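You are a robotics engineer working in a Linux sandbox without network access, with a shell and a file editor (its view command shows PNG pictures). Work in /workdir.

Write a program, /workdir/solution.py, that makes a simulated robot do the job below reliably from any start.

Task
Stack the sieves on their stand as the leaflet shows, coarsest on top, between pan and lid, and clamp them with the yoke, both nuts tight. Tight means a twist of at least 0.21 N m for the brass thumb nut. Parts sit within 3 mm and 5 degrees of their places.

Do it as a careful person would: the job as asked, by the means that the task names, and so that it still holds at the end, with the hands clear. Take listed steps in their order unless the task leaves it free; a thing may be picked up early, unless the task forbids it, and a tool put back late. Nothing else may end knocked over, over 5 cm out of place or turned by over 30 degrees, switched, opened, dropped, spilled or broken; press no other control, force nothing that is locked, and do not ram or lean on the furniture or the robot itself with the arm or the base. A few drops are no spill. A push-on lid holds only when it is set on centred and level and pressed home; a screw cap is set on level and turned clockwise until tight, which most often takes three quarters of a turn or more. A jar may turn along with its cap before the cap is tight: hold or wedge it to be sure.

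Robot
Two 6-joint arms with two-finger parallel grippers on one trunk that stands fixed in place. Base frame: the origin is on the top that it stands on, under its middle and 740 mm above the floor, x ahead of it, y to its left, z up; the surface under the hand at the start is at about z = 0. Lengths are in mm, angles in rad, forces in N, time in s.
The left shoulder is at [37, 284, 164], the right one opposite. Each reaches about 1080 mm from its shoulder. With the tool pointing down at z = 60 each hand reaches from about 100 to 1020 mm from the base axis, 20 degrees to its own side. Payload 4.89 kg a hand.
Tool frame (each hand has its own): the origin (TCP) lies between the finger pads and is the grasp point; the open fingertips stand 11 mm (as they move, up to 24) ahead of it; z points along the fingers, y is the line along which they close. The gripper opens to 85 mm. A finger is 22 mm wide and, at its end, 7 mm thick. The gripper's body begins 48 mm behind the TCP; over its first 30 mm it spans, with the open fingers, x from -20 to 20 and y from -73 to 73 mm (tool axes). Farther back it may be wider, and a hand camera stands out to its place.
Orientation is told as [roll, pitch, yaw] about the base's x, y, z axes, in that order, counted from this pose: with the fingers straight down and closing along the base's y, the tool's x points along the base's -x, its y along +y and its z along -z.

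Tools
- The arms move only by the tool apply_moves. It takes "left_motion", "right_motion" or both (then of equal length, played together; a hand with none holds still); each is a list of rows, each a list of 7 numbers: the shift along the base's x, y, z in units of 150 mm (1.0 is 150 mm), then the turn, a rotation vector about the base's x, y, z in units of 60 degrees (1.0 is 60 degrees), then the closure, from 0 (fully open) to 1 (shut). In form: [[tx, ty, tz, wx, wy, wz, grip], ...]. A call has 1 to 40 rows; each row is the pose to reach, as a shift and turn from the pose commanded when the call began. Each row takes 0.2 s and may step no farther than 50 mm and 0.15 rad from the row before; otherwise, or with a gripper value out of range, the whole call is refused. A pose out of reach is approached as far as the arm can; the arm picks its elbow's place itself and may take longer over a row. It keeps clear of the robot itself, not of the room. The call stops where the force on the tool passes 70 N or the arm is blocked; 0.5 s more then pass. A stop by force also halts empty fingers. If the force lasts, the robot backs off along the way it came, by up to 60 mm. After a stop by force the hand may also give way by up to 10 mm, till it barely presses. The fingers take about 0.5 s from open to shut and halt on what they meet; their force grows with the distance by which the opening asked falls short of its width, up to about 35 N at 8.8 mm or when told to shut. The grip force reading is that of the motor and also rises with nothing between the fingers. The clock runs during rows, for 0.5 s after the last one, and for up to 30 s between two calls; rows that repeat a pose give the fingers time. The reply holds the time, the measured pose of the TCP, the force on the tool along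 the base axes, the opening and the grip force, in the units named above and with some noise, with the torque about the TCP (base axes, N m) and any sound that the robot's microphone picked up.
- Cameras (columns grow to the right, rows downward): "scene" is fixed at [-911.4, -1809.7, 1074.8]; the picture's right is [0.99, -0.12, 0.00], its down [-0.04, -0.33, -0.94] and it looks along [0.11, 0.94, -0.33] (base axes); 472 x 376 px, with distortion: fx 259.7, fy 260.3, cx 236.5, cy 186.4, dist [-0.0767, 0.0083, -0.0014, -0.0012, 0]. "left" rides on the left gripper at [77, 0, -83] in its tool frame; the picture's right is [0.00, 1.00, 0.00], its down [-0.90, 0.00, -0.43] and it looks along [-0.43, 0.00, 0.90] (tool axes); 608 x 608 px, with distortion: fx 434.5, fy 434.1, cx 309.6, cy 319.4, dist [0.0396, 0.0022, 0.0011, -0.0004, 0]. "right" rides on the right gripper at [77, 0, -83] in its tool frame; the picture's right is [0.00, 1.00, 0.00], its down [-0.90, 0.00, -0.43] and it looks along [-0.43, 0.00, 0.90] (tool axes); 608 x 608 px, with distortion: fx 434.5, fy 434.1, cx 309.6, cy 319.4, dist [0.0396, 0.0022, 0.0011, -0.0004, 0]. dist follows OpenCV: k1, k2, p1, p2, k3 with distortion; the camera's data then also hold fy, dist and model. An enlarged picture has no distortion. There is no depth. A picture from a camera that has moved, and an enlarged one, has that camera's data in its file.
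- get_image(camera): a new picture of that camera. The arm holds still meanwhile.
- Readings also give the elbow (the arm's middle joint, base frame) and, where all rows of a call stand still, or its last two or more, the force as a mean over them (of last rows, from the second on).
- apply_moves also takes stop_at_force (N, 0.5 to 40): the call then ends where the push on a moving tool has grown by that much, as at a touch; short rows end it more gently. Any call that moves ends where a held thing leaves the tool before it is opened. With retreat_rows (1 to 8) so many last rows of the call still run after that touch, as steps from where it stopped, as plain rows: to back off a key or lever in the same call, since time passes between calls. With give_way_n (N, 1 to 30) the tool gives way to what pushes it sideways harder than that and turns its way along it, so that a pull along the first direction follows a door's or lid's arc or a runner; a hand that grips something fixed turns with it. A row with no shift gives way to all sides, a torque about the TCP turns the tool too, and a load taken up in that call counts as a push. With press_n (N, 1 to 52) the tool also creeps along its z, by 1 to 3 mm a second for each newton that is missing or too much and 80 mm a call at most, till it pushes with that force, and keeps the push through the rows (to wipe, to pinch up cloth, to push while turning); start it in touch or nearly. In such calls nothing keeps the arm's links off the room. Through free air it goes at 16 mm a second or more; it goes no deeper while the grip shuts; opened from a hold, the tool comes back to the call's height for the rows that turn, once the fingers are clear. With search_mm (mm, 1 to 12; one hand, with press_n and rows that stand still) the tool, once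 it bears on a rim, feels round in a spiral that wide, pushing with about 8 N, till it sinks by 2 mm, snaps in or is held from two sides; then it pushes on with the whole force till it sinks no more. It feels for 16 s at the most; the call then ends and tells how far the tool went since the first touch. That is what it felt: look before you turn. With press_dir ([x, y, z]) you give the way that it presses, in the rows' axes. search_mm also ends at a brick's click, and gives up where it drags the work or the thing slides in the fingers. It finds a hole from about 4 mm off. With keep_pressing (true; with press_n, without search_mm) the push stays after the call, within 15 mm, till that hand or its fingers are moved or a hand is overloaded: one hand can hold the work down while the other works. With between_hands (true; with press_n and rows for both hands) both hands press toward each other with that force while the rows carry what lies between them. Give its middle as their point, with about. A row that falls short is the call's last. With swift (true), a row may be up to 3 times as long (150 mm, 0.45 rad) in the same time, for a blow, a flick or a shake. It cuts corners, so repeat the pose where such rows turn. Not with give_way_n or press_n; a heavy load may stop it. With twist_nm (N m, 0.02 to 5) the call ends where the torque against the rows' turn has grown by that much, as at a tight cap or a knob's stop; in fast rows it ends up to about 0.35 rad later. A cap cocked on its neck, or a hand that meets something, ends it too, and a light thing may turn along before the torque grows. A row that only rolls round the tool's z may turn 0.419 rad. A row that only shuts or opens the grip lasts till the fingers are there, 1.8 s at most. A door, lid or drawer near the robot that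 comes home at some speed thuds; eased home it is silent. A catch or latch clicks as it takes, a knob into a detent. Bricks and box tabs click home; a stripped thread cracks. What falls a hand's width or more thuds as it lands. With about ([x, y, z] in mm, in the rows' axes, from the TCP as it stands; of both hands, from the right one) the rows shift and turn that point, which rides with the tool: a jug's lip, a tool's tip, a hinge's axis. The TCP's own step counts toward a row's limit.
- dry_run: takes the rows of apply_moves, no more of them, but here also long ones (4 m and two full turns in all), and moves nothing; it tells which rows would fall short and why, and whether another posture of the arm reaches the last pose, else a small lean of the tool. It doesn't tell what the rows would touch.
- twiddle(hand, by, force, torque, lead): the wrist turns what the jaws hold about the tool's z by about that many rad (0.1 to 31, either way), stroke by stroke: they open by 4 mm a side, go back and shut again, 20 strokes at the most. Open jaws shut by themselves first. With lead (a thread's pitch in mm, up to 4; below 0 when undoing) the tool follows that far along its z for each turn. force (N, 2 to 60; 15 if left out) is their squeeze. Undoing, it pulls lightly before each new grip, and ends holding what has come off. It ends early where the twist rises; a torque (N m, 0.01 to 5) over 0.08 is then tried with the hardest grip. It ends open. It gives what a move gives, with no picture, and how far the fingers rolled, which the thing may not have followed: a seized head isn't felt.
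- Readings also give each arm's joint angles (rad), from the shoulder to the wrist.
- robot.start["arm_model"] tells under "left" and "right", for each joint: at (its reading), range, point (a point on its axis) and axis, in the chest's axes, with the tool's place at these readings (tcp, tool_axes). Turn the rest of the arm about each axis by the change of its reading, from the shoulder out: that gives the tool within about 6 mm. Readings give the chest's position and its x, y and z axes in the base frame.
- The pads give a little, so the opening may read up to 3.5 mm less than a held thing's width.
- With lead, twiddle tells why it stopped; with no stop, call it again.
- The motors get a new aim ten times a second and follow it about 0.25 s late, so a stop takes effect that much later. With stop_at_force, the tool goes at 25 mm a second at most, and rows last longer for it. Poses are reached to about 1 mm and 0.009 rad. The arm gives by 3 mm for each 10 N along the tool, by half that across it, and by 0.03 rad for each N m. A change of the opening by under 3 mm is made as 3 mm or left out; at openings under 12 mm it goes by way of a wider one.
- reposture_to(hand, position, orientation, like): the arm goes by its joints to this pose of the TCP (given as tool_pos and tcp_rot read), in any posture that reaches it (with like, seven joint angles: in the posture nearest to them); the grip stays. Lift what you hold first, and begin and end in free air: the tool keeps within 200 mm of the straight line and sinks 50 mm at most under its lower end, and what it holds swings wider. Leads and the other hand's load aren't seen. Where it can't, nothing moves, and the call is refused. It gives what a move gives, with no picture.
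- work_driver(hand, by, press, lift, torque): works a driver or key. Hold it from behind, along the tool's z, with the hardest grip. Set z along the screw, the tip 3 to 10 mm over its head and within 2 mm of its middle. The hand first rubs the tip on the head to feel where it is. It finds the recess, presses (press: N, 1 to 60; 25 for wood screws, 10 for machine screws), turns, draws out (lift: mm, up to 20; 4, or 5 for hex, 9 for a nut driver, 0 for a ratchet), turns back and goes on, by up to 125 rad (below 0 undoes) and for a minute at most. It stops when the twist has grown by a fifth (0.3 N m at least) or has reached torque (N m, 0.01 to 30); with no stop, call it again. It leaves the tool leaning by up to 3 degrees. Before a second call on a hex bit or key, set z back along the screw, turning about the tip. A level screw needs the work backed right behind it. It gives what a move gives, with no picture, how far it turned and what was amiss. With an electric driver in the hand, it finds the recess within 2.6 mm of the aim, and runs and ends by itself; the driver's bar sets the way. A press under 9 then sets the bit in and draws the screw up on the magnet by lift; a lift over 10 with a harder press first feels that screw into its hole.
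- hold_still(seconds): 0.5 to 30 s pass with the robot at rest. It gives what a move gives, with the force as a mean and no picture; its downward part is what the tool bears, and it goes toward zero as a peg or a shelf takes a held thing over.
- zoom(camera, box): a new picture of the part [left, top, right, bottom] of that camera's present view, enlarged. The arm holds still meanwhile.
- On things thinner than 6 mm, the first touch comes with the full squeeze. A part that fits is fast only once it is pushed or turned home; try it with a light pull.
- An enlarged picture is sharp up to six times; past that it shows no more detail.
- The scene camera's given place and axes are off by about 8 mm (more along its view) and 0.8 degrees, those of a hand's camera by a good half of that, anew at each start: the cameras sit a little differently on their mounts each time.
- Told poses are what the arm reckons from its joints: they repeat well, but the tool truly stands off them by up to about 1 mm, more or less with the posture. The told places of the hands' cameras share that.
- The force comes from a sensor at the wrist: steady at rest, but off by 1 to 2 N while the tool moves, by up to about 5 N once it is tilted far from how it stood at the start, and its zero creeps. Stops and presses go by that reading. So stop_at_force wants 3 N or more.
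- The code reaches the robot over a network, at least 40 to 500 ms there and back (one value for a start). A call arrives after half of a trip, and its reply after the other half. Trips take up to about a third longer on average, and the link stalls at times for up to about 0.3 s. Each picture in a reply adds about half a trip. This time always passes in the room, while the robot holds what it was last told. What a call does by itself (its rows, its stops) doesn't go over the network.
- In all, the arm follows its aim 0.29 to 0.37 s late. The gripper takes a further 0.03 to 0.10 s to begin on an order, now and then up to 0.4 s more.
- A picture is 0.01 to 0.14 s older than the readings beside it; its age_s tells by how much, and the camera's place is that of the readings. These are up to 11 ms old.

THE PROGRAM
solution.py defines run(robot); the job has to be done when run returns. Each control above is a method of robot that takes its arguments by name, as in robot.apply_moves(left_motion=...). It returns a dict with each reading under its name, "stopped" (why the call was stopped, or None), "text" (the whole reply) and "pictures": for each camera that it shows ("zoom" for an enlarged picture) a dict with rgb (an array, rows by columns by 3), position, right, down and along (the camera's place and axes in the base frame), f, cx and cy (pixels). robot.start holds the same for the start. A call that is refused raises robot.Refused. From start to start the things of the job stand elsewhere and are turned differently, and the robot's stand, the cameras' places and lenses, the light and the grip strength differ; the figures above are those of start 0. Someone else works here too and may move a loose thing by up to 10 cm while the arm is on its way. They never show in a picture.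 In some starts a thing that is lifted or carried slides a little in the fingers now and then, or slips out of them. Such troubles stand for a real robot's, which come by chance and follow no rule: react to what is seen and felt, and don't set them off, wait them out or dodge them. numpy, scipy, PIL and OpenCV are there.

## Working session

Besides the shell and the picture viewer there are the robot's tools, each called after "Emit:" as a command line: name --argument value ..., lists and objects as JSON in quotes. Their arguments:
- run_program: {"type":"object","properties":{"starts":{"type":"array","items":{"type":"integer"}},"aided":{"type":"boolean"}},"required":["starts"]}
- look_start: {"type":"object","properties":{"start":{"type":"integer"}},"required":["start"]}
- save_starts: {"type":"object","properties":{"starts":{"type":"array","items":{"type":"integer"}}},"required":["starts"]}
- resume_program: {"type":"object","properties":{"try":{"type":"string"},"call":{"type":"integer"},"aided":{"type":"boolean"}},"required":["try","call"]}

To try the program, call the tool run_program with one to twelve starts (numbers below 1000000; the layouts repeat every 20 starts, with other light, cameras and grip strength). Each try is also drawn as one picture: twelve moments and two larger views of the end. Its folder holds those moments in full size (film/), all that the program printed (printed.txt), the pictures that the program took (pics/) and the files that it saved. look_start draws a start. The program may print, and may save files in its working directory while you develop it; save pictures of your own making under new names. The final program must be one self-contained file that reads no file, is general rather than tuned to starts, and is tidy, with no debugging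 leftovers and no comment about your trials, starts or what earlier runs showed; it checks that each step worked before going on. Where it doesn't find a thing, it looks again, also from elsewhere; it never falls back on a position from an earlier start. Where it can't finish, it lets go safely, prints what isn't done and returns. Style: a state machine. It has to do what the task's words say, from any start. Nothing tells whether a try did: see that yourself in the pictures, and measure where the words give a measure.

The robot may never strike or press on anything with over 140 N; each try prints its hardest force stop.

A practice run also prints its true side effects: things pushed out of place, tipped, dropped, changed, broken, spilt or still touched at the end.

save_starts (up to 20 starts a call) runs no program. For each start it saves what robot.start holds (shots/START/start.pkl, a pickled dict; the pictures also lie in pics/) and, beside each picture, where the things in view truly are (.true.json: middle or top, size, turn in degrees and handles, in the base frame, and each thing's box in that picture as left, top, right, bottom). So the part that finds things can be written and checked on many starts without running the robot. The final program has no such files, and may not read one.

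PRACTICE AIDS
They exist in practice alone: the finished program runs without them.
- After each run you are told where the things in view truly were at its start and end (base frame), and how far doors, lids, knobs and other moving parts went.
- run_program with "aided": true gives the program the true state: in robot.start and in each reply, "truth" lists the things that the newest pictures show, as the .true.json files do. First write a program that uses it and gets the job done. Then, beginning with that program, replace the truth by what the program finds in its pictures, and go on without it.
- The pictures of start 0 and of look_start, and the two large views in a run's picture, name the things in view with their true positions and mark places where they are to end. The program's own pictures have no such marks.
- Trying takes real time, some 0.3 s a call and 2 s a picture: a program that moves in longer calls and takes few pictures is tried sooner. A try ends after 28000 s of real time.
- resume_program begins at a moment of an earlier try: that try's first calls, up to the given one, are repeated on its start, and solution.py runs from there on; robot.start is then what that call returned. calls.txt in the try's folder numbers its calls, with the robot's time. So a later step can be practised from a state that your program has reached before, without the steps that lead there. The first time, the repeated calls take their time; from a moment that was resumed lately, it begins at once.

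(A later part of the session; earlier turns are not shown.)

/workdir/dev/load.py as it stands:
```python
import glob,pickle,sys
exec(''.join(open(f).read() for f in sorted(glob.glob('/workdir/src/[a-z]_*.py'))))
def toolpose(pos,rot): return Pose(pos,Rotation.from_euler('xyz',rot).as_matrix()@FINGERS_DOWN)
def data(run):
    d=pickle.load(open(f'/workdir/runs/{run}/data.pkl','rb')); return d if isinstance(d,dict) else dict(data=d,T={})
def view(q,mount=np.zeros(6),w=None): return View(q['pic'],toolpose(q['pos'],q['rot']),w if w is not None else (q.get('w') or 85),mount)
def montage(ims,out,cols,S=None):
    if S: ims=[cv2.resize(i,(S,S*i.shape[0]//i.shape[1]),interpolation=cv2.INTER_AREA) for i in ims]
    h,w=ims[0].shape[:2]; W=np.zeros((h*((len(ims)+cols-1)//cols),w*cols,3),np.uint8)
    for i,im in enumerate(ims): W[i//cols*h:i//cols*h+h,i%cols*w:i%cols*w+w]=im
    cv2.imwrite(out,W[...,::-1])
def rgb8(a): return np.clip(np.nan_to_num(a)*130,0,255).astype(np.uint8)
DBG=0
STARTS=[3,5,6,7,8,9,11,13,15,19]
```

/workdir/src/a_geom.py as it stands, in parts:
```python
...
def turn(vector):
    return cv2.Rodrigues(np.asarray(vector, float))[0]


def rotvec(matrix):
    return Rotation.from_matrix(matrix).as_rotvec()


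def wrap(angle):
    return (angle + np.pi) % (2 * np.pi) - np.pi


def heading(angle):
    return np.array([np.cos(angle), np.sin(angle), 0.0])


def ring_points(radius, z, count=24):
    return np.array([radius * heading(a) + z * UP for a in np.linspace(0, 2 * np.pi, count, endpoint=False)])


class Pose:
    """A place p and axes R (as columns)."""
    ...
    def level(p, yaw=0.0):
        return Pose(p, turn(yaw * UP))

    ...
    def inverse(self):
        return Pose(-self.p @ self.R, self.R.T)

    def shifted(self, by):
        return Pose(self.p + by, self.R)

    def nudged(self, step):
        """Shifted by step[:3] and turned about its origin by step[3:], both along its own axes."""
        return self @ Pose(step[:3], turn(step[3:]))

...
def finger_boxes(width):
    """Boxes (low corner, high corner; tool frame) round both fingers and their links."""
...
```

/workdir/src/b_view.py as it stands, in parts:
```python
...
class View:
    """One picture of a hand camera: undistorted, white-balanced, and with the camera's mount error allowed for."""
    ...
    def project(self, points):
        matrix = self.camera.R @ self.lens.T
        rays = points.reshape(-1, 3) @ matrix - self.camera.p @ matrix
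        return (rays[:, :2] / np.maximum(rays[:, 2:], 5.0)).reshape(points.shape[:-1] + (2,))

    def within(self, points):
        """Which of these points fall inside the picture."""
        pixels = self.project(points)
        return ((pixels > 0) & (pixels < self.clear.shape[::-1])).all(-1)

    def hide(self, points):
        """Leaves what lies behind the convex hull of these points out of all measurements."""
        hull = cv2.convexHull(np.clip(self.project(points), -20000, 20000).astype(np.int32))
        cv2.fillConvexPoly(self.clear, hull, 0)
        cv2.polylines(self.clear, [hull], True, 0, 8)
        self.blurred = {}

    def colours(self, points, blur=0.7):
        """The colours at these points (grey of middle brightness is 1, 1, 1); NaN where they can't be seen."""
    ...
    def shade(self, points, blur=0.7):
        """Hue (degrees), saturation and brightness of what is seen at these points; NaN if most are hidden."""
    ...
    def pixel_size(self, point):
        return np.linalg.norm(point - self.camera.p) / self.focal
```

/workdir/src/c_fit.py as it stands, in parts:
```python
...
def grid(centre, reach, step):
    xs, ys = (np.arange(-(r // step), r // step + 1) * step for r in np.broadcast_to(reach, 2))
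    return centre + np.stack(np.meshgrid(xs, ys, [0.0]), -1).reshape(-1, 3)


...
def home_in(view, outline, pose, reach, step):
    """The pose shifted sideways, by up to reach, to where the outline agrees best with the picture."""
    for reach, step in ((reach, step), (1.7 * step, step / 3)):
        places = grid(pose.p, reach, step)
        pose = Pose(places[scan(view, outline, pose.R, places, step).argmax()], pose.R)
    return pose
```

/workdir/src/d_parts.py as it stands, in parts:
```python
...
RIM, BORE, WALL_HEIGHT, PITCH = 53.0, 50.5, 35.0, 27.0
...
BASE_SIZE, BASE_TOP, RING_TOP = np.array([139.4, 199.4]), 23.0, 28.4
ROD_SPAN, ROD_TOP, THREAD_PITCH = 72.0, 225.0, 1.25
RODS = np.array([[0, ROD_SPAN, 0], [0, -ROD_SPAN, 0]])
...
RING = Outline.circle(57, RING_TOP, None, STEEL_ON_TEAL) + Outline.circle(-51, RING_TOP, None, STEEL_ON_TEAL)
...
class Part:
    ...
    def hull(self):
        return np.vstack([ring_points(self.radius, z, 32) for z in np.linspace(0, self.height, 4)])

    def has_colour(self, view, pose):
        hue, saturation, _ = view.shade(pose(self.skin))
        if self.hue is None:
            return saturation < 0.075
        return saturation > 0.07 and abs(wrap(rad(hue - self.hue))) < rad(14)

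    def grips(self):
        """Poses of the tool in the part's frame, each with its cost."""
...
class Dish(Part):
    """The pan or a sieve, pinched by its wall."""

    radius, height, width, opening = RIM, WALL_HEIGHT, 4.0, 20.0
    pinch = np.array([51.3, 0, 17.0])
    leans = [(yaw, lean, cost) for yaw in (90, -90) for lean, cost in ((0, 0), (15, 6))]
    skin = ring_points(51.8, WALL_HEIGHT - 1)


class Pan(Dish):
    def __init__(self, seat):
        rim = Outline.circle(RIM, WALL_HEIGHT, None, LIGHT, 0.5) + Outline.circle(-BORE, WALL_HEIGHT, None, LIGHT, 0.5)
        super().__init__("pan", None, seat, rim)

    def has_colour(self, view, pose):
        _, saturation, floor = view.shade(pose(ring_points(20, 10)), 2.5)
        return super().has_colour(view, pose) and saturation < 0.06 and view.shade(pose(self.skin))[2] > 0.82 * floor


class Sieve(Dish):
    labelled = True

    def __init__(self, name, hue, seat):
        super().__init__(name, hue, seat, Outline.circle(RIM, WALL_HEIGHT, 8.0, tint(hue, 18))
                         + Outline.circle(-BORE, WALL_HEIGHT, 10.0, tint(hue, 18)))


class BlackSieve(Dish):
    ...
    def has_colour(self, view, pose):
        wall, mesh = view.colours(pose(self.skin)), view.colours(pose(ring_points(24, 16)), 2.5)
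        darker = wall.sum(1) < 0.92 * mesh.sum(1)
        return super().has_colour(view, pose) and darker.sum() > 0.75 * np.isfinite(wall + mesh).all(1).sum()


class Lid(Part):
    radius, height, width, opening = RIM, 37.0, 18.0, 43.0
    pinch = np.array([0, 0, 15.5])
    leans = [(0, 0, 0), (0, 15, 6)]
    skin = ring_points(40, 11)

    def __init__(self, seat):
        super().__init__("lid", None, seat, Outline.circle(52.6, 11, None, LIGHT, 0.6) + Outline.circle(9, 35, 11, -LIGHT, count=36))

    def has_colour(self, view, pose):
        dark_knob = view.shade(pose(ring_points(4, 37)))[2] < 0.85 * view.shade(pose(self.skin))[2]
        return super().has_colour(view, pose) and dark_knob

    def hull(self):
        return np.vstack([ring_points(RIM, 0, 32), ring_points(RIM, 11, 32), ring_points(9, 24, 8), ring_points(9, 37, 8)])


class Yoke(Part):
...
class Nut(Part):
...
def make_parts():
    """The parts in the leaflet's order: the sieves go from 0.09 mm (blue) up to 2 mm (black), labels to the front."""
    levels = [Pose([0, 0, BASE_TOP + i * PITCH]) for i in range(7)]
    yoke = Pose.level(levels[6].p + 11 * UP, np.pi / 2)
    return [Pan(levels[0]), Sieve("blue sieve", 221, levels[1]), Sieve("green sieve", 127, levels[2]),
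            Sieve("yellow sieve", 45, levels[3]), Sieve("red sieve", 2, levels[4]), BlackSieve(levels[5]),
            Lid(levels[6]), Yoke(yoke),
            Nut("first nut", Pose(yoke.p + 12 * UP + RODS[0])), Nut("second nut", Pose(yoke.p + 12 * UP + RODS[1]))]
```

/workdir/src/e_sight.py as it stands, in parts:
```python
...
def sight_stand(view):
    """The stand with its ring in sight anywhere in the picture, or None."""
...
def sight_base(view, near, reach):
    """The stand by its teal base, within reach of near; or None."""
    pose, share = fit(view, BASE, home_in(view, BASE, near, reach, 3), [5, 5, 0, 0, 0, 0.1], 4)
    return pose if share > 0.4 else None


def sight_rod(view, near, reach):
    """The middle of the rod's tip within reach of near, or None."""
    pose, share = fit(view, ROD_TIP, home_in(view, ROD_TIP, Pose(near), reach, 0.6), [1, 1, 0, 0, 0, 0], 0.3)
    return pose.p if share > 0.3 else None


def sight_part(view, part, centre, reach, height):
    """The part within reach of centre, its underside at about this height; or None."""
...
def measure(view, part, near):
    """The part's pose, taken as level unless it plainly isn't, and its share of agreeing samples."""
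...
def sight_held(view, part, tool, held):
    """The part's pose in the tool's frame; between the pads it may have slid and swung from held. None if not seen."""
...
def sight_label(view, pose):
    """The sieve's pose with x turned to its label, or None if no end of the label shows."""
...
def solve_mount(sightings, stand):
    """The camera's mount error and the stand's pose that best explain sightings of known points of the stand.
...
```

```bash
cd /workdir && python3 - <<'E'
s=open('/workdir/src/d_parts.py').read()
s=s.replace("""    skin = ring_points(51.8, WALL_HEIGHT - 1)
""","""    skin = ring_points(51.8, WALL_HEIGHT - 1)

    def has_dark_rim(self, view, pose):
        return view.shade(pose(self.skin))[2] < 0.83 * view.shade(pose(ring_points(20, 10)), 3)[2]

    def has_coarse_mesh(self, view, pose):
        floor = pose(grid([0, 0, 10], 18, 3.3))
        ripple = np.abs(view.colours(floor).sum(1) / view.colours(floor, round(2 / view.pixel_size(pose.p))).sum(1) - 1)
        return (ripple > 0.05).sum() > 0.4 * np.isfinite(ripple).sum()
""")
a=s.index("        _, saturation, floor"); b=s.index("class Sieve(")
s=s[:a]+"""        bare_floor = view.shade(pose(ring_points(20, 10)))[1] < 0.06 and not self.has_coarse_mesh(view, pose)
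        return super().has_colour(view, pose) and bare_floor and not self.has_dark_rim(view, pose)


"""+s[b:]
a=s.index("        wall, mesh = view"); b=s.index("class Lid(")
s=s[:a]+"""        if view.pixel_size(pose.p) < 0.8:
            return super().has_colour(view, pose) and self.has_coarse_mesh(view, pose)
        wall, mesh = view.colours(pose(self.skin)).sum(1), view.colours(pose(ring_points(24, 16)), 3).sum(1)
        dark_all_round = (wall < 0.92 * mesh).sum() > 0.75 * np.isfinite(wall + mesh).sum()
        return super().has_colour(view, pose) and self.has_dark_rim(view, pose) and dark_all_round


"""+s[b:]
s=s.replace("""RIM, 37.0, 18.0, 43.0
""","""RIM, 37.0, 18.0, 43.0
    agreement = 0.62
""")
s=s.replace("round(2 / view.pixel_size(pose.p))","max(2, round(2 / view.pixel_size(pose.p)))")
open('/workdir/src/d_parts.py','w').write(s)
E
cat > src/f_hand.py <<'E'


# ---------------------------------------------------------------- a hand

SAFE_HEIGHT = 295.0     # with the TCP this high, the hand and its load pass over the rods
WIDE_OPEN = 85.0
WRIST_RANGE = rad(163)
BODY_BOXES = np.array([((-20, -75, -78), (20, 75, -48)),        # gripper body
                       ((40, -24, -142), (102, 24, -58)),       # camera
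                       ((-62, -35, -142), (0, 35, -70)),        # block opposite the camera
                       ((-48, -48, -300), (48, 48, -78))], float)   # wrist


class Setback(Exception):
    """A step didn't work as meant."""


def upright(p, yaw):
    """The tool's pose at p with the fingers straight down."""
    return Pose(p, turn(yaw * UP) @ FINGERS_DOWN)


def yaw_and_lean(tool):
    attitude = Pose(R=tool.R @ FINGERS_DOWN)
    return attitude.yaw, rotvec(turn(-attitude.yaw * UP) @ attitude.R)


def raised(pose, height):
    return Pose([pose.p[0], pose.p[1], max(pose.p[2], height)], pose.R)


def clearance(tool, width, points):
    """The least gap between the hand and these points."""
    local = tool.inverse()(points[np.linalg.norm(points[:, :2] - tool.p[:2], axis=1) < 260])[:, None]
    boxes = np.vstack([finger_boxes(width), BODY_BOXES])
    gaps = np.maximum(np.maximum(boxes[:, 0] - local, local - boxes[:, 1]), 0)
    return np.sqrt(np.min((gaps ** 2).sum(-1), initial=1e4))


class Hand:
    """One arm with its gripper and camera."""

    def __init__(self, robot, name):
        self.robot, self.name = robot, name
        self.base = np.array(robot.start["arm_model"][name]["point"][0], float) * [1, 1, 0]
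        self.side = np.sign(self.base[1])
        self.opening = WIDE_OPEN
        self.mount = np.zeros(6)
        self.stand = None       # the stand's pose as this arm reckons it
        self.note(robot.start)
        self.eye = self.pose.inverse() @ self.view(robot.start["pictures"][name]).told

    def note(self, reply):
        angles = reply[self.name + "_tcp_rot"]
        self.pose = Pose(reply[self.name + "_tool_pos"], Rotation.from_euler("xyz", angles).as_matrix() @ FINGERS_DOWN)
        self.width = reply[self.name + "_width"]
        self.force = np.array(reply[self.name + "_force"], float)
        self.stopped = reply.get("stopped")
        return reply

    def bearing(self, tool):
        """The direction from the arm's base to the wrist, and their distance."""
        x, y, _ = tool([0, 0, -242]) - self.base
        return np.arctan2(y, x), np.hypot(x, y)

    def wrist_turn(self, tool):
        return wrap(yaw_and_lean(tool)[0] - self.bearing(tool)[0])

    def rows(self, goals, step, turn_step):
        """Rows of apply_moves, less the grip, that lead through these poses without winding the wrist past its ends."""
        def unfold(tool):
            return np.r_[tool.p, self.bearing(tool)[0] + self.wrist_turn(tool), yaw_and_lean(tool)[1]]

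        rows, here, last = [], unfold(self.pose), np.zeros(3)
        for there in map(unfold, goals):
            way = there - here
            angle = abs(way[3]) + np.linalg.norm(way[4:])
            count = int(max(np.linalg.norm(way[:3]) / step, angle / turn_step)) + 1
            for at in here + way * np.arange(1, count + 1)[:, None] / count:
                vector = rotvec(turn(at[3] * UP) @ turn(at[4:]) @ FINGERS_DOWN @ self.pose.R.T)
                long_way = vector * (1 - 2 * np.pi / max(np.linalg.norm(vector), 1e-6))
                last = min((vector, long_way), key=lambda v: np.linalg.norm(v - last))
                rows.append(np.r_[(at[:3] - self.pose.p) / 150, last / rad(60)])
            here = there
        return rows

    def motion(self, rows):
        return {self.name + "_motion": [[*map(float, row), 1 - self.opening / WIDE_OPEN] for row in rows]}

    def can_reach(self, *goals):
        rows = self.rows(goals, 400, 1.2)
        return "every row is in reach" in self.robot.dry_run(**self.motion(rows))["text"]

    def play(self, rows, **options):
        self.note(self.robot.apply_moves(**self.motion(rows), **options))

    def move(self, *goals, step=40):
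        """Goes through these poses in free air."""
        rows = self.rows(goals, step, 0.14)
        if len(rows) > 40 and len(goals) > 1:
            for goal in goals:
                self.move(goal, step=step)
            return
        self.play(rows[:40])
        if len(rows) > 40 and not self.stopped:
            self.play(self.rows(goals, step, 0.14)[:40])
        if self.stopped:
            raise Setback(f"the {self.name} hand was stopped: {self.stopped}")
        if np.linalg.norm(self.pose.p - goals[-1].p) > 8:
            raise Setback(f"the {self.name} hand fell short")

    def travel(self, goal, step=40):
        """Goes up, across and down to goal."""
        way = [raised(self.pose, SAFE_HEIGHT), raised(goal, SAFE_HEIGHT), goal]
        if self.pose.p[2] < SAFE_HEIGHT - 10:
            self.move(way[0], step=step)
        self.move(way[1], step=step)
        if goal.p[2] < SAFE_HEIGHT:
            self.move(goal, step=step)

    def settle(self, goal, tolerance):
        """Moves to goal, and corrects till it is there to within tolerance sideways."""
        for _ in range(6):
            self.move(goal, step=20)
            swing = 70 * np.linalg.norm(rotvec(goal.R @ self.pose.R.T))
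            if max(np.linalg.norm((self.pose.p - goal.p)[:2]), swing / 1.5) < tolerance:
                break

    def lower(self, depth, force, step=3.0):
        """Goes straight down by depth, or till it touches; tells whether it did."""
        count = int(depth / step) + 1
        self.play([[0, 0, -depth * i / count / 150, 0, 0, 0] for i in range(1, count + 1)][:40], stop_at_force=force)
        return bool(self.stopped)

    def set_opening(self, opening):
        self.opening = opening
        self.play([np.zeros(6)])

    def view(self, picture):
        return View(picture, self.pose, self.width, self.mount)

    def look(self):
        return self.view(self.robot.get_image(camera=self.name)["pictures"][self.name])

    def zoom(self, view, point, radius):
        """An enlarged picture of what lies within radius of a point of this view."""
        size = view.clear.shape[0]
        half = int(np.clip(1.15 * radius / view.pixel_size(point), 50, size / 2 - 1))
        u, v = np.clip(view.project(point), half, size - half - 1).astype(int).tolist()
        return self.view(self.robot.zoom(camera=self.name, box=[u - half, v - half, u + half, v + half])["pictures"]["zoom"])

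    def camera_at(self, point, yaw, height):
        """The upright pose, with the TCP at this height, that puts the camera straight over point."""
        offset = upright([0, 0, 0], yaw)(self.eye.nudged(self.mount).p)
        return upright([point[0] - offset[0], point[1] - offset[1], height], yaw)

    def look_at(self, point, side=np.pi, distance=140):
        """Looks down at point with the camera that far from it toward side, or as nearly so as the arm can."""
        self.opening = WIDE_OPEN
        for near, swing, skew in ((1, 0, 0), (1, 0.4, 0), (1, -0.4, 0), (1, 0, 0.45), (1, 0, -0.45), (0.5, 0, 0), (0.2, 1.2, 0), (0.2, -1.2, 0)):
            goal = self.camera_at(point + near * distance * heading(side + swing), side + swing + skew + np.pi, SAFE_HEIGHT)
            if abs(self.wrist_turn(goal)) < WRIST_RANGE and self.can_reach(raised(self.pose, SAFE_HEIGHT), goal):
                self.travel(goal)
                return self.look()
        return None

    def park(self):
        goal = upright(self.base + [340, 60 * self.side, 380], 0)
        if np.linalg.norm(self.pose.p - goal.p) > 20:
            self.travel(goal)


# ---------------------------------------------------------------- choosing a grip

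class Plan:
    """How a hand takes a part and where it puts it.

    grip is the tool's pose in the part's frame turned by pick; that frame ends up at destination turned by place.
    """

    def __init__(self, cost, hand, grip, pick, place, destination, key):
        self.cost, self.hand, self.grip, self.destination, self.key = cost, hand, grip, destination, key
        self.pick, self.place = Pose.level([0, 0, 0], pick), Pose.level([0, 0, 0], place)


def pose_cost(hand, tool, width, obstacles, backdrop):
    """How awkward this pose of the tool is; infinite if the hand doesn't fit there."""
    gap, wrist = clearance(tool, width, obstacles), abs(hand.wrist_turn(tool))
    if gap < 1.5 or wrist > WRIST_RANGE:
        return np.inf
    cramped = max(0, min(262, 725 - 1.7 * tool([0, 0, -242])[2]) - hand.bearing(tool)[1])
    return (60 / (min(gap, 25) + 2) + 0.7 * wrist ** 2 + cramped / 2
            + max(0, 15 - clearance(tool, width, backdrop)))


def plans(hand, part, destination, keep_label, obstacles, backdrop):
    """The ways to bring the part to destination with this hand."""
    for index, (grip, grip_cost) in enumerate(part.grips()):
        picks, places = ([pose_cost(hand, pose @ Pose.level([0, 0, 0], spin) @ grip, part.opening, obstacles, backdrop)
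                          for spin in part.spins] for pose in (part.pose, destination))
        for i, pick in enumerate(part.spins):
            j = i if keep_label else int(np.argmin(places))
            cost = grip_cost + picks[i] + places[j]
            if np.isfinite(cost):
                yield Plan(cost, hand, grip, pick, part.spins[j], destination, (hand.name, index, i))
E
cat > src/g_job.py <<'E'


# ---------------------------------------------------------------- the job

HOVER = 38.0            # height of the last look over the grip
TIGHT = 0.35            # N m asked of each nut, with a margin over the 0.21 that counts as tight
TRIES_PER_PART = 8


class GiveUp(Exception):
    """The job can't be finished."""


class Job:
    """A state machine: each state is a method that does one step, checks it, and returns the next state."""

    def __init__(self, robot):
        self.robot = robot
        self.hands = [Hand(robot, "right"), Hand(robot, "left")]
        self.hand = self.hands[0]
        self.parts = make_parts()
        self.done = 0           # how many parts are in their places
        self.tries = {part: 0 for part in self.parts}
        self.failed_grips = []
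        self.spots = []         # flat places where parts have stood
        self.backdrop = np.empty((0, 3))
        self.plan = self.source = self.held = self.first_held = self.first_seen = None
        self.tight = False

    def run(self):
        state = self.survey
        setbacks = 0
        while state:
            try:
                state = state()
            except (Setback, self.robot.Refused) as trouble:
                print(f"{state.__name__}: {trouble}")
                setbacks += 1
                if state == self.finish:
                    break
                state = self.recover if setbacks < 40 else self.finish
            except GiveUp as trouble:
                print(trouble)
                state = self.finish
        missing = [part.name for part in self.parts[self.done:]] + ["tightening the nuts"] * (not self.tight)
        print("Not done: " + ", ".join(missing) if missing else "The stack is built and clamped.")

    # ---- helpers

    @property
    def part(self):
        return self.parts[self.done]

    def use(self, hand):
        for other in self.hands:
            if other is not hand:
                other.park()
        self.hand = hand
        return hand

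    def hands_for(self, point):
        """Both hands, the one on point's side of the stand first."""
        return self.hands if point[1] < self.hands[0].stand.p[1] + 60 else self.hands[::-1]

    def stack_top(self):
        below = self.parts[min(self.done, 8) - 1]
        return below.seat.p[2] + min(below.height, WALL_HEIGHT) if self.done else RING_TOP

    def obstacles(self, hand):
        """Points on everything but the present part that the hand could run into."""
        rods = [ring_points(4, z, 4) + rod for rod in RODS for z in np.arange(ROD_TOP, BASE_TOP, -8)]
        base = grid([0, 0, BASE_TOP], BASE_SIZE / 2 + 1, 10)
        built = [part.seat(part.hull()) for part in self.parts[:self.done]]
        waiting = [part.pose(part.hull()) for part in self.parts[self.done + 1:] if part.pose and part.name != "second nut"]
        return np.vstack([hand.stand(np.vstack(rods + [base] + built))] + waiting + self.other_nut())

    def other_nut(self):
        nut = self.parts[-1]
        return [nut.pose(nut.hull())] if nut.pose and nut is not self.part else []

    def hide_stack(self, view, hand):
        if self.done:
            top = max(part.seat.p[2] + part.height for part in self.parts[:min(self.done, 6)])
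            view.hide(hand.stand(np.vstack([ring_points(RIM + 2, z) for z in (BASE_TOP, top + 3)])))
        if self.done > 7:
            view.hide(hand.stand(self.parts[7].seat(self.parts[7].hull())))

    def note_waiting_parts(self, view, reach):
        """Updates where the parts that still wait are, as far as this view shows them."""
        seen = []
        for part in self.parts[self.done:]:
            if reach and not (part.pose and view.within(part.pose.p)):
                continue
            if isinstance(part, Nut):
                for nut in seen:
                    view.hide(nut.pose(nut.hull()))
            pose = sight_part(view, part, *((part.pose.p, reach) if reach else WORK_AREA), part.rest)
            if pose:
                part.pose = pose
                seen += [part] * isinstance(part, Nut)

    def shift_stand(self, hand, pose):
        """Takes on a new pose of the stand as seen by this hand."""
        change = pose @ hand.stand.inverse()
        for each in self.hands:
            each.stand = change @ each.stand

    # ---- getting to know the place

    def survey(self):
        for hand in self.hands:
            hand.move(raised(hand.pose, 420))
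        for hand in self.hands:
            hand.move(upright([290, 240 * hand.side, 420], 0))
        for x, y in ((290, 240), (330, 20), (260, -100), (420, 100), (420, -100)):
            for hand in self.hands:
                if y != 240:
                    self.use(hand).travel(upright([x, y * hand.side, 420], 0))
                stand = sight_stand(hand.look())
                if stand:
                    for each in self.hands:
                        each.stand = stand
                    return self.calibrate
        raise GiveUp("The stand is nowhere to be seen.")

    def calibrate(self):
        """Each camera looks straight down both rods, the hand turned differently each time."""
        for hand in self.hands[::-1]:
            self.use(hand)
            near, far = sorted(RODS, key=lambda rod: -hand.side * hand.stand(rod)[1])
            sightings = []
            for rod, yaw, height in ((near, 0, 290), (near, -90, 265), (far, 0, 290), (far, 90, 265)):
                yaw = hand.stand.yaw + np.pi + rad(yaw) * hand.side
                hand.move(raised(hand.camera_at(hand.stand(rod), yaw, height), 0))
                view = hand.look()
                ring, share = fit(view, RING, home_in(view, RING, hand.stand, 24, 3), [5, 5, 10, 0, 0, 0], 2)
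                if share < 0.5:
                    raise Setback("the stand's ring isn't where it was")
                due = hand.stand(rod + ROD_TOP * UP)
                tip = sight_rod(hand.zoom(view, due, 20), due, 16)
                to_camera = view.camera.inverse()
                sightings.append((view.told, to_camera(ring(RING_TOP * UP)), RING_TOP * UP, 0.7))
                if tip is not None:
                    sightings.append((view.told, to_camera(tip), rod + ROD_TOP * UP, 0.0))
                hand.mount, hand.stand, miss = solve_mount(sightings, hand.stand)
            if len(sightings) < 7 or miss > 1.5:
                raise Setback(f"the {hand.name} camera's views of the stand disagree")
            self.hands[0].stand = self.hands[0].stand if hand is self.hands[0] else hand.stand
            hand.travel(upright(hand.stand.p + [-15, 240 * hand.side, 400], 0))
            self.note_waiting_parts(hand.look(), None)
        known = [part for part in self.parts if part.pose]
        self.spots = [part.pose.p for part in known if isinstance(part, Dish)]
        # The leaflet leans back behind the trays: the hands keep out of that strip.
        rear = max([part.pose.p[0] + RIM for part in known] + [self.hand.stand.p[0] + 190]) + 25
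        self.backdrop = np.array([[rear + 0.2 * z, y, z] for y in range(-600, 601, 20) for z in range(0, 281, 20)])
        return self.next_part

    # ---- one part after the other

    def next_part(self):
        if self.done == len(self.parts):
            return self.tighten
        self.tries[self.part] += 1
        if self.tries[self.part] > TRIES_PER_PART:
            raise GiveUp(f"The {self.part.name} won't go into its place.")
        return self.find

    def find(self):
        """Looks for the part where it was last seen, then all over the table."""
        part, stand = self.part, self.hands[0].stand.p
        places = [part.pose.p] if part.pose else []
        sweep = [stand + [x, y, 0] for x in (40, 170, -80) for y in (0, 170, -170, 340, -340, 480, -480)]
        places += sorted(sweep, key=lambda p: np.linalg.norm((p - (places + [stand])[0])[:2]))
        for place in places:
            pose = self.look_for(part, place)
            if pose and np.linalg.norm((pose.p - place)[:2]) > 45:
                pose = self.look_for(part, pose.p)
            if pose:
                part.pose = pose
                return self.read_label if part.labelled else self.choose_grip
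        raise GiveUp(f"The {part.name} is nowhere to be seen.")

    def look_for(self, part, place):
        hand = self.use(self.hands_for(place)[0])
        view = hand.look_at(place, distance=140 if part.labelled else 80)
        if view is None:
            return None
        for centre, reach, height in ((place, 40, max(place[2], part.rest)), (place, 220, part.rest),
                                      (hand.stand.p, 110, BASE_TOP), (hand.stand.p, 100, self.stack_top() - 4)):
            pose = sight_part(view, part, centre, reach, height)
            if pose and not self.is_placed_nut(hand, pose):
                pose = sight_part(hand.zoom(view, pose.p + part.height / 2 * UP, part.radius + 15), part, pose.p, 12, pose.p[2]) or None
                if pose:
                    part.pose = pose
                    self.note_neighbours(view)
                    return pose
        return None

    def is_placed_nut(self, hand, pose):
        return self.done == 9 and np.linalg.norm(hand.stand(self.parts[8].seat.p) - pose.p) < 25

    def note_neighbours(self, view):
        view.hide(self.part.pose(self.part.hull()))
        for part in self.parts[self.done + 1:]:
            if part.pose and np.linalg.norm(part.pose.p - self.part.pose.p) < 300 and view.within(part.pose.p):
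                part.pose = sight_part(view, part, part.pose.p, 110, part.rest) or part.pose

    def read_label(self):
        part, hand = self.part, self.hand
        for side in rad([180, 90, -90, 0, 135, -135]):
            view = hand.look_at(part.pose.p, side)
            if view:
                close = hand.zoom(view, part.pose.p + 20 * UP, RIM + 15)
                pose = sight_part(close, part, part.pose.p, 12, part.pose.p[2])
                if pose is None and side == np.pi:
                    raise Setback(f"the {part.name} has gone from where it stood")
                labelled = pose and sight_label(close, pose)
                if labelled:
                    part.pose = labelled
                    return self.choose_grip
        print(f"The label of the {part.name} doesn't show.")
        return self.choose_grip

    def choose_grip(self):
        """Picks a way to the part's seat; if there is none, one to a spot where it can be taken better."""
        part = self.part
        hands = self.hands_for(part.pose.p)
        spots = sorted(self.spots, key=lambda p: np.linalg.norm(p - part.pose.p))
        if part.pose.p[2] < part.rest + 3 and part.labelled:
            spots.insert(0, part.pose.p)
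        options = [(hand, None) for hand in hands] + [(hands[0], spot) for spot in spots if self.is_free(spot)][:3]
        for hand, spot in options:
            goal = hand.stand @ part.seat if spot is None else self.spare_pose(spot)
            candidates = list(plans(hand, part, goal, part.labelled, self.obstacles(hand), self.backdrop))
            candidates.sort(key=lambda plan: plan.cost + 8 * self.failed_grips.count((part, plan.key)))
            for plan in candidates[:12]:
                pick, place = part.pose @ plan.pick @ plan.grip, goal @ plan.place @ plan.grip
                way = [raised(pick, SAFE_HEIGHT), pick.shifted(-2 * UP), raised(pick, SAFE_HEIGHT), raised(place, SAFE_HEIGHT), place]
                if plan.cost < 45 and hand.can_reach(*way):
                    plan.to_seat = spot is None
                    self.plan = plan
                    return self.approach
        raise Setback(f"no grip on the {part.name} is in reach")

    def is_free(self, spot):
        others = [part.pose(part.hull()) for part in self.parts[self.done + 1:] if part.pose]
        return all(np.linalg.norm((points - spot)[:, :2], axis=1).min() > min(self.part.radius, RIM) + 8 for points in others)

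    def spare_pose(self, spot):
        return Pose.level(spot, self.hands[0].stand.yaw + self.part.seat.yaw)

    def approach(self):
        """Hovers over the grip and looks once more."""
        part, plan = self.part, self.plan
        hand = self.use(plan.hand)
        hand.opening = part.opening
        hand.travel((part.pose @ plan.pick @ plan.grip).shifted(HOVER * UP))
        view = hand.look()
        pose, share = measure(view, part, home_in(view, part.outline, part.pose, 8, 2))
        if share < 0.8 * part.agreement or np.linalg.norm((pose.p - part.pose.p)[:2]) > 7:
            raise Setback(f"the {part.name} isn't where it was")
        part.pose = pose
        self.source = pose @ plan.pick
        return self.grip

    def grip(self):
        part, plan, hand = self.part, self.plan, self.hand
        self.failed_grips.append((part, plan.key))
        goal = self.source @ plan.grip
        hand.settle(raised(goal, goal.p[2] + HOVER - 8), 0.8)
        hand.lower(hand.pose.p[2] - goal.p[2], 8, step=5)
        if hand.pose.p[2] > goal.p[2] + 2.5:
            raise Setback(f"the fingers didn't get down to the {part.name}")
        hand.set_opening(0)
        if not self.holds():
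            raise Setback(f"the fingers closed to {hand.width} mm, not on the {part.name}")
        self.first_held = self.held = plan.grip.inverse()
        self.first_held.p[[0, 2]] = (hand.pose.inverse() @ self.source).p[[0, 2]]
        self.first_seen = sight_held(hand.look(), part, hand.pose, self.held)
        if self.first_seen is None:
            raise Setback(f"the {part.name} doesn't show between the fingers")
        return self.carry if plan.to_seat else self.set_aside

    def holds(self):
        return self.hand.opening == 0 and abs(self.hand.width - self.part.width) < 2.5

    def check_hold(self, view):
        """Measures how the part has slid since it was gripped; too much is a setback."""
        part, hand = self.part, self.hand
        seen = self.holds() and sight_held(view, part, hand.pose, self.held @ self.first_held.inverse() @ self.first_seen)
        if not seen:
            raise Setback(f"the {part.name} has slipped from its grip")
        slip = seen @ self.first_seen.inverse()
        swing = np.linalg.norm(rotvec(slip.R))
        shift = np.linalg.norm(seen.p - self.first_seen.p)
        self.held = slip @ self.first_held if swing > rad(1) or shift > 1.0 else self.first_held
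        if swing > rad(12) or shift > 9:
            raise Setback(f"the {part.name} has slid too far in the fingers")

    def landing(self):
        """The tool's pose with the part set into its place."""
        part = self.part
        return (self.hand.stand @ part.seat @ self.plan.place).shifted(part.thread * UP) @ self.held.inverse()

    def carry(self):
        """Brings the part over its seat and checks that the stand is still there."""
        part, hand = self.part, self.hand
        hand.move(hand.pose.shifted(30 * UP), step=10)
        hand.travel(raised(self.landing(), SAFE_HEIGHT), step=30)
        view = hand.look()
        self.check_hold(view)
        view.hide((hand.pose @ self.held)(part.hull()))
        self.hide_stack(view, hand)
        stand = sight_base(view, hand.stand, 12)
        if stand is None:
            raise Setback("the stand isn't where it was")
        change = hand.stand.inverse() @ stand
        if np.linalg.norm(change.p) > 2.5 or abs(change.yaw) > rad(1):
            self.shift_stand(hand, stand)
        return self.aim

    def aim(self):
        """Brings the part to just over its seat; for the yoke and the nuts the rod is sighted on the way."""
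        part, hand = self.part, self.hand
        self.offset = np.zeros(3)
        if isinstance(part, (Yoke, Nut)):
            above = self.landing().shifted((part.entry + 12) * UP)
            rod = min(hand.stand(RODS + ROD_TOP * UP), key=lambda rod: np.linalg.norm(
                (rod - above([60 * isinstance(part, Yoke), 0, 0]))[:2]))
            if isinstance(part, Yoke):
                hand.move(above.shifted(30 * hand.stand.R[:, 0]), step=20)
            else:
                hand.move(above.shifted((rod - above(hand.eye.nudged(hand.mount).p)) * [1, 1, 0]), step=20)
            tip = sight_rod(hand.zoom(hand.look(), rod, 14), rod, 4)
            if tip is not None:
                self.offset = tip - rod
        else:
            hand.move(raised(self.landing(), hand.pose.p[2]))
        hand.move(self.landing().shifted(self.offset + (part.entry + 10) * UP), step=20)
        self.check_hold(hand.look())
        return self.seat

    def seat(self):
        part, hand = self.part, self.hand
        goal = self.landing().shifted(self.offset)
        hand.settle(goal.shifted((part.entry + 2) * UP), 0.3 if isinstance(part, (Yoke, Nut)) else 0.6)
        touched = hand.lower(hand.pose.p[2] - goal.p[2] + 4, 6, step=2)
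        if hand.pose.p[2] > goal.p[2] + 2:
            hand.play([np.zeros(6)], press_n=8, press_dir=[0, 0, -1], search_mm=4)
            touched = True
        if not self.holds() or hand.pose.p[2] > goal.p[2] + 2 or not touched:
            raise Setback(f"the {part.name} didn't go home")
        self.let_go()
        return self.run_down if isinstance(part, Nut) else self.inspect

    def let_go(self):
        self.part.pose = self.hand.pose @ self.held @ self.plan.pick.inverse()
        self.hand.set_opening(self.part.opening)
        self.held = None

    def inspect(self):
        """Looks whether the part sits right; if not, it is taken up again."""
        part, hand = self.part, self.hand
        hand.move(raised(hand.pose, SAFE_HEIGHT))
        due = hand.stand @ part.seat
        view = hand.look_at(due.p, hand.stand.yaw, 130 if part.labelled else 60)
        close = view and hand.zoom(view, due.p + part.height * UP, part.radius + 12)
        pose = close and sight_part(close, part, due.p, 12, due.p[2])
        if not pose:
            raise Setback(f"the {part.name} doesn't show in its place")
        labelled = part.labelled and sight_label(close, pose)
        error = due.inverse() @ (labelled or pose)
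        twist = abs(error.yaw) if labelled else 0
        if np.linalg.norm(error.p[:2]) > 2.5 or abs(error.p[2]) > 3 or error.tilt > rad(3) or twist > rad(3.5):
            raise Setback(f"the {part.name} sits {np.round(error.p, 1)} mm and {np.degrees(max(twist, error.tilt)):.0f} degrees off")
        self.done += 1
        return self.next_part

    def set_aside(self):
        """Sets the part down on a flat spot, to be taken anew."""
        hand = self.hand
        hand.move(hand.pose.shifted(45 * UP), step=10)
        self.put_down(self.plan.destination @ self.plan.place)
        return self.next_part

    def put_down(self, pose):
        hand = self.hand
        goal = pose @ self.held.inverse()
        if np.linalg.norm((goal.p - hand.pose.p)[:2]) > 5 or np.linalg.norm(rotvec(goal.R @ hand.pose.R.T)) > 0.1:
            hand.travel(goal.shifted(45 * UP), step=30)
        elif hand.pose.p[2] > goal.p[2] + 45:
            hand.move(goal.shifted(45 * UP), step=30)
        hand.lower(hand.pose.p[2] - goal.p[2] + 10, 5)
        self.let_go()

    def recover(self):
        """Puts back whatever is in the hand and starts on the part afresh."""
        hand = self.hand
        if hand.stand is None or not self.spots:
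            return self.survey
        if self.done < len(self.parts) and self.held and self.holds():
            self.put_down(self.source)
        self.held = None
        if hand.opening == 0:
            hand.set_opening(self.part.opening)
        hand.move(raised(hand.pose, SAFE_HEIGHT))
        return self.next_part

    # ---- the nuts

    def screw(self, nut, by, torque):
        """Turns the nut on; tells how far the fingers rolled and whether the torque was reached."""
        hand = self.hand
        reply = hand.note(self.robot.twiddle(hand=hand.name, by=float(by), force=20, torque=torque, lead=THREAD_PITCH))
        hand.opening = Nut.opening
        return abs(float(reply["fingers rolled"])), "twist" in (hand.stopped or "")

    def over_nut(self, nut, height):
        """Puts the open fingers round a nut on its rod."""
        hand = self.hand
        centre = hand.stand(nut.seat.p) + nut.offset + height * UP
        goal = Pose(centre) @ next(nut.grips())[0]
        goal = upright(goal.p - 2.5 * UP, hand.bearing(goal)[0])
        hand.opening = Nut.opening
        if np.linalg.norm((hand.pose.p - goal.p)[:2]) > 15:
            hand.travel(goal.shifted(25 * UP))
        hand.settle(goal, 0.5)

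    def run_down(self):
        """Runs the nut down to just above the yoke, so that neither nut tips it."""
        nut = self.part
        nut.offset = self.offset
        self.over_nut(nut, nut.thread)
        left = 2 * np.pi * (nut.thread - 0.7) / THREAD_PITCH
        while left > 1:
            rolled, snug = self.screw(nut, min(left, 16), 0.08)
            left -= max(rolled, 1)
            if snug:
                break
        self.done += 1
        return self.next_part

    def tighten(self):
        """Takes the nuts in turn, first snug, then tight, till both hold the torque."""
        hand = self.use(self.hand)
        second, first = self.parts[-1], self.parts[-2]
        for nut, torque in ((second, 0.1), (first, TIGHT), (second, TIGHT), (first, TIGHT)):
            self.over_nut(nut, 0)
            if not any(self.screw(nut, 12, torque)[1] for _ in range(3)):
                raise GiveUp(f"The {nut.name} doesn't get tight.")
        self.tight = True
        return self.finish

    def finish(self):
        """Lets go of everything and takes the hands away."""
        hand = self.hand
        if self.held and self.holds():
            self.put_down(self.source)
        if hand.opening == 0:
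            hand.set_opening(Yoke.opening)
        for hand in self.hands:
            hand.park()
        return None


def run(robot):
    Job(robot).run()
E
cat > dev/tail.py <<'E'


# ======== development wrapper
import pickle as _pk, io as _io, sys as _sys, traceback as _tb, time as _tm, builtins as _bi
_LOG = []; _TXT = []; _TRUTH = {}; _CLK = [0]
def log(*a):
    _TXT.append(f"{_CLK[0]:6.1f} #{len(_LOG)} " + " ".join(str(np.round(x, 2)) if isinstance(x, (np.ndarray, float, np.floating)) else str(x) for x in a))
def print(*a):
    log("PRINT", *a); _bi.print(f"{_CLK[0]:.0f}s", *[str(x)[:110] for x in a])
class _Proxy:
    def __init__(s, r): s.r = r; s.start = r.start; s.Refused = r.Refused
    def __getattr__(s, n):
        def call(**k):
            rep = getattr(s.r, n)(**k); _CLK[0] = rep.get("clock", _CLK[0])
            keep = dict(rep); keep["pictures"] = {c: {**p, "rgb": cv2.imencode(".png", p["rgb"])[1]} for c, p in rep.get("pictures", {}).items()}
            _LOG.append((n, k, keep))
            if rep.get("truth") and n not in ("dry_run",): _TRUTH["now"] = rep["truth"]
            if n in ("twiddle",) or rep.get("stopped") or "search_mm" in k:
                h = k.get("hand") or ("left" if "left_motion" in k else "right")
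                log("  ", n, {a: b for a, b in k.items() if "motion" not in a}, rep.get("stopped"), rep.get(h + "_tool_pos"), "F", rep.get(h + "_force"), "w", rep.get(h + "_width"),
                    [l for l in rep["text"].split("\n") if not l.startswith(("left", "right", "chest", "clock", "stopped"))])
            return rep
        return call
def _truth(name):
    key = "nut" if "nut" in name else name
    return [(t["centre"], t["yaw"], t["tilt"]) for t in _TRUTH.get("now", []) if key in t["name"] and "leaflet" not in t["name"]]
def _desc(p): return "None" if p is None else f"{np.round(p.p, 1)} yaw {np.degrees(p.yaw):.1f} tilt {np.degrees(p.tilt):.1f}"
def _wrap(name):
    f = getattr(Job, name)
    def g(s, *a):
        part = s.parts[min(s.done, 9)]; t = _tm.process_time()
        try:
            return f(s, *a)
        finally:
            x = ""
            if name in ("find", "read_label", "approach"): x = _desc(part.pose)
            if name == "calibrate": x = [(np.round(h.mount * [1, 1, 1, 1e3, 1e3, 1e3], 1).tolist(), _desc(h.stand)) for h in s.hands], _truth("stand"), [p.name for p in s.parts if not p.pose]
            if name == "choose_grip" and s.plan: x = f"{s.plan.key} cost {s.plan.cost:.1f} seat {getattr(s.plan,'to_seat',None)}"
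            if name in ("grip", "carry", "aim") and s.held: x = f"held {np.round(s.held.p - s.plan.grip.inverse().p, 1)} {np.round(np.degrees(rotvec(s.held.R @ s.plan.grip.R)), 1)} at {_desc(s.hand.pose @ s.held)} w {s.hand.width}" + (f" off {np.round(s.offset,2)}" if name == "aim" else "")
            log(name.upper(), part.name, x, "T", _truth(part.name), f"cpu {_tm.process_time() - t:.1f}")
    g.__name__ = name
    setattr(Job, name, g)
for _n in "survey calibrate find read_label choose_grip approach grip carry aim seat inspect set_aside recover run_down tighten finish".split(): _wrap(_n)
def _spy(name, fmt):
    f = globals()[name]
    def g(*a):
        r = f(*a); log("    ." + name, fmt(r, *a)); return r
    globals()[name] = g
_spy("sight_held", lambda r, v, p, t, h: None if r is None else f"{np.round(r.p - h.p, 2)} {np.round(np.degrees(rotvec(r.R @ h.R.T)), 1)}")
_spy("sight_base", lambda r, v, n, *a: None if r is None else f"{np.round(r.p - n.p, 2)} {np.degrees(wrap(r.yaw - n.yaw)):.2f}")
_spy("sight_rod", lambda r, v, n, *a: None if r is None else np.round(r - n, 2))
_spy("solve_mount", lambda r, *a: f"{np.round(r[0] * [1,1,1,1e3,1e3,1e3], 1)} miss {r[2]:.2f}")
_spy("sight_label", lambda r, *a: _desc(r))
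def run(robot):
    try:
        if "_EXPERIMENT" in globals(): _EXPERIMENT(_Proxy(robot))
        else: Job(_Proxy(robot)).run()
    except Exception:
        print(_tb.format_exc()[-100:]); log(_tb.format_exc())
    open("log.txt", "w").write("\n".join(_TXT) + "\n"); _pk.dump(dict(start=robot.start, calls=_LOG), open("calls.pkl", "wb"))
E
cat > dev/build.sh <<'E'
#!/bin/sh
cd /workdir; cat src/[a-z]_*.py > solution.py
[ "$1" = final ] || cat dev/tail.py $1 >> solution.py
python3 -c "import ast;ast.parse(open('solution.py').read())" && wc -l solution.py
E
chmod +x dev/build.sh; dev/build.sh; python3 -m pyflakes solution.py 2>&1 | head; python3 dev/t9.py
```

```text
1326 solution.py
python3.13: No module named pyflakes
3 ['stand 7/-0.1', 'stand 3/-0.5', 'gre 0', 'blu 0', 'yel 0', 'red 0', 'bla 0'] 12
5 ['stand 8/0.1', 'stand 1/0.0', 'gre -1', 'blu 0', 'yel 0', 'red 0', 'bla 0'] 12
6 ['stand 11/-0.1', 'stand 7/-0.5', 'gre 0', 'blu 0', 'yel 0', 'red 0', 'bla 0'] 13
7 ['stand 10/0.2', 'stand 7/0.2', 'black sieve 548.9838714443608 0.09120727411388711', 'gre 0', 'blu 0', 'yel 0', 'red 0', 'bla 0'] 11
8 ['stand 10/-0.2', 'stand 3/0.3', 'gre 0', 'blu 0', 'yel 0', 'red 0', 'bla 0'] 11
9 ['stand 8/-0.4', 'stand 11/0.0', 'gre 0', 'blu -1', 'yel 0', 'red None', 'bla 0'] 11
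11 ['stand 8/-0.0', 'stand 3/-0.2', 'gre 0', 'blu -1', 'yel -1', 'red 0', 'bla -1'] 11
13 ['stand 11/-0.1', 'black sieve 10.215862632660215 0.0', 'stand 2/0.1', 'gre 0', 'blu 0', 'yel 0', 'red 0', 'bla 0'] 10
15 ['stand 6/-0.3', 'gre 0'] 5
19 ['stand 7/-0.7', 'stand 7/-0.4', 'gre 0', 'blu 0', 'yel 0', 'red 0', 'bla 0'] 12
```

Emit:
run_program --starts '[21,22]' --aided true

```text
start 21: the program ran to its end; ended at 830 s after 579 calls; force stops 0; side effects: none; picture: runs/014_start21/film.png
truly, at the start (base frame, mm): sieve stand middle [318.0, -55.0, 112.0], turned -87.0 degrees; receiver pan middle [320.0, -260.0, 22.0], turned -86.0 degrees; blue sieve middle [437.0, 303.0, 22.0], turned -120.0 degrees; green sieve middle [454.0, -251.0, 22.0], turned -99.0 degrees; yellow sieve middle [297.0, 167.0, 22.0], turned -86.0 degrees; red sieve middle [437.0, 167.0, 22.0], turned -69.0 degrees; black sieve middle [297.0, 303.0, 22.0], turned -52.0 degrees; sieve lid middle [462.0, -387.0, 23.0], turned -86.0 degrees; clamp yoke middle [231.0, -333.0, 17.0], turned -86.0 degrees; sieve stack leaflet middle [656.0, -63.0, 133.0], turned -92.0 degrees; sieve tray middle [365.0, 235.0, 5.0], turned -90.0 degrees; sieve clamp tray middle [362.0, -325.0, 6.0], turned -86.0 degrees
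truly, at the end (base frame, mm): sieve stand middle [318.0, -55.0, 112.0], turned -87.0 degrees; receiver pan middle [318.0, -55.0, 41.0], turned 2.0 degrees; blue sieve middle [318.0, -55.0, 68.0], turned -88.0 degrees; green sieve middle [319.0, -55.0, 95.0], turned -87.0 degrees; yellow sieve middle [318.0, -55.0, 122.0], turned -86.0 degrees; red sieve middle [318.0, -55.0, 149.0], turned -87.0 degrees; black sieve middle [318.0, -54.0, 176.0], turned -86.0 degrees; sieve lid middle [318.0, -54.0, 204.0], turned -31.0 degrees; clamp yoke middle [318.0, -55.0, 202.0], turned -87.0 degrees; brass thumb nut middle [310.0, -366.0, 12.0], turned 94.0 degrees; brass thumb nut middle [331.0, -429.0, 12.0], turned 94.0 degrees; sieve clamp tray middle [362.0, -325.0, 6.0], turned -86.0 degrees
truly, parts that move: card tray right outer wall turns from 90 (shut) to 0 (open) degrees: 0 at the start, 0 to 0 on the way, 0 at the end; card tray right inner wall turns from 90 (shut) to 0 (open) degrees: 0 at the start, 0 to 0 on the way, 0 at the end
57s calibrate: the right camera's views of the stand disagree
117s calibrate: the right camera's views of the stand disagree
321s inspect: the green sieve sits [-3.4 -4.   3.6] mm and 10 degrees off
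387s carry: the left hand was stopped: stopped in row 5 (left hand): the held thing left the tool; the commanded po
638s carry: the stand isn't where it was
679s carry: the stand isn't where it was
751s approach: the first nut isn't where it was
762s approach: the first nut isn't where it was
772s approach: the first nut isn't where it was
783s approach: the first nut isn't where it was
794s approach: the first nut isn't where it was
804s approach: the first nut isn't where it was
815s approach: the first nut isn't where it was
826s approach: the first nut isn't where it was
828s The first nut won't go into its place.
830s Not done: first nut, second nut, tightening the nuts

start 22: the program ran to its end; ended at 956 s after 558 calls; force stops 0; side effects: none; picture: runs/014_start22/film.png
truly, at the start (base frame, mm): sieve stand middle [305.0, 10.0, 112.0], turned -90.0 degrees; receiver pan middle [327.0, -197.0, 22.0], turned -90.0 degrees; blue sieve middle [437.0, 353.0, 22.0], turned -120.0 degrees; green sieve middle [461.0, -197.0, 22.0], turned -103.0 degrees; yellow sieve middle [297.0, 217.0, 22.0], turned -86.0 degrees; red sieve middle [437.0, 217.0, 22.0], turned -69.0 degrees; black sieve middle [297.0, 353.0, 22.0], turned -52.0 degrees; sieve lid middle [461.0, -333.0, 23.0], turned -90.0 degrees; clamp yoke middle [234.0, -265.0, 17.0], turned -90.0 degrees; sieve stack leaflet middle [656.0, -25.0, 133.0], turned -89.0 degrees; sieve tray middle [365.0, 285.0, 5.0], turned -90.0 degrees; sieve clamp tray middle [365.0, -265.0, 6.0], turned -90.0 degrees
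truly, at the end (base frame, mm): sieve stand middle [305.0, 10.0, 112.0], turned -90.0 degrees; receiver pan middle [305.0, 10.0, 40.0], turned -42.0 degrees; blue sieve middle [305.0, 10.0, 67.0], turned -90.0 degrees; green sieve middle [306.0, 9.0, 94.0], turned -93.0 degrees; yellow sieve middle [306.0, 10.0, 121.0], turned -90.0 degrees; red sieve middle [306.0, 10.0, 148.0], turned -91.0 degrees; black sieve middle [306.0, 11.0, 175.0], turned -89.0 degrees; sieve lid middle [306.0, 11.0, 203.0], turned -42.0 degrees; clamp yoke middle [305.0, 10.0, 202.0], turned -90.0 degrees; sieve tray middle [365.0, 285.0, 5.0], turned -90.0 degrees; sieve clamp tray middle [365.0, -265.0, 6.0], turned -90.0 degrees
truly, parts that move: card tray right front ear turns from 90 (shut) to 0 (open) degrees: 0 at the start, 0 to 0 on the way, 0 at the end; card tray right outer wall turns from 90 (shut) to 0 (open) degrees: 0 at the start, 0 to 0 on the way, 0 at the end; card tray right back ear turns from 90 (shut) to 0 (open) degrees: 0 at the start, 0 to 0 on the way, 0 at the end; card tray right inner wall turns from 90 (shut) to 0 (open) degrees: 0 at the start, 0 to 0 on the way, 0 at the end
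257s carry: the left hand was stopped: stopped in row 4 (left hand): the held thing left the tool; the commanded po
286s seat: the black sieve didn't go home
341s approach: the lid isn't where it was
439s aim: the first nut has slipped from its grip
476s aim: the first nut has slipped from its grip
491s choose_grip: no grip on the first nut is in reach
956s The stack is built and clamped.
```

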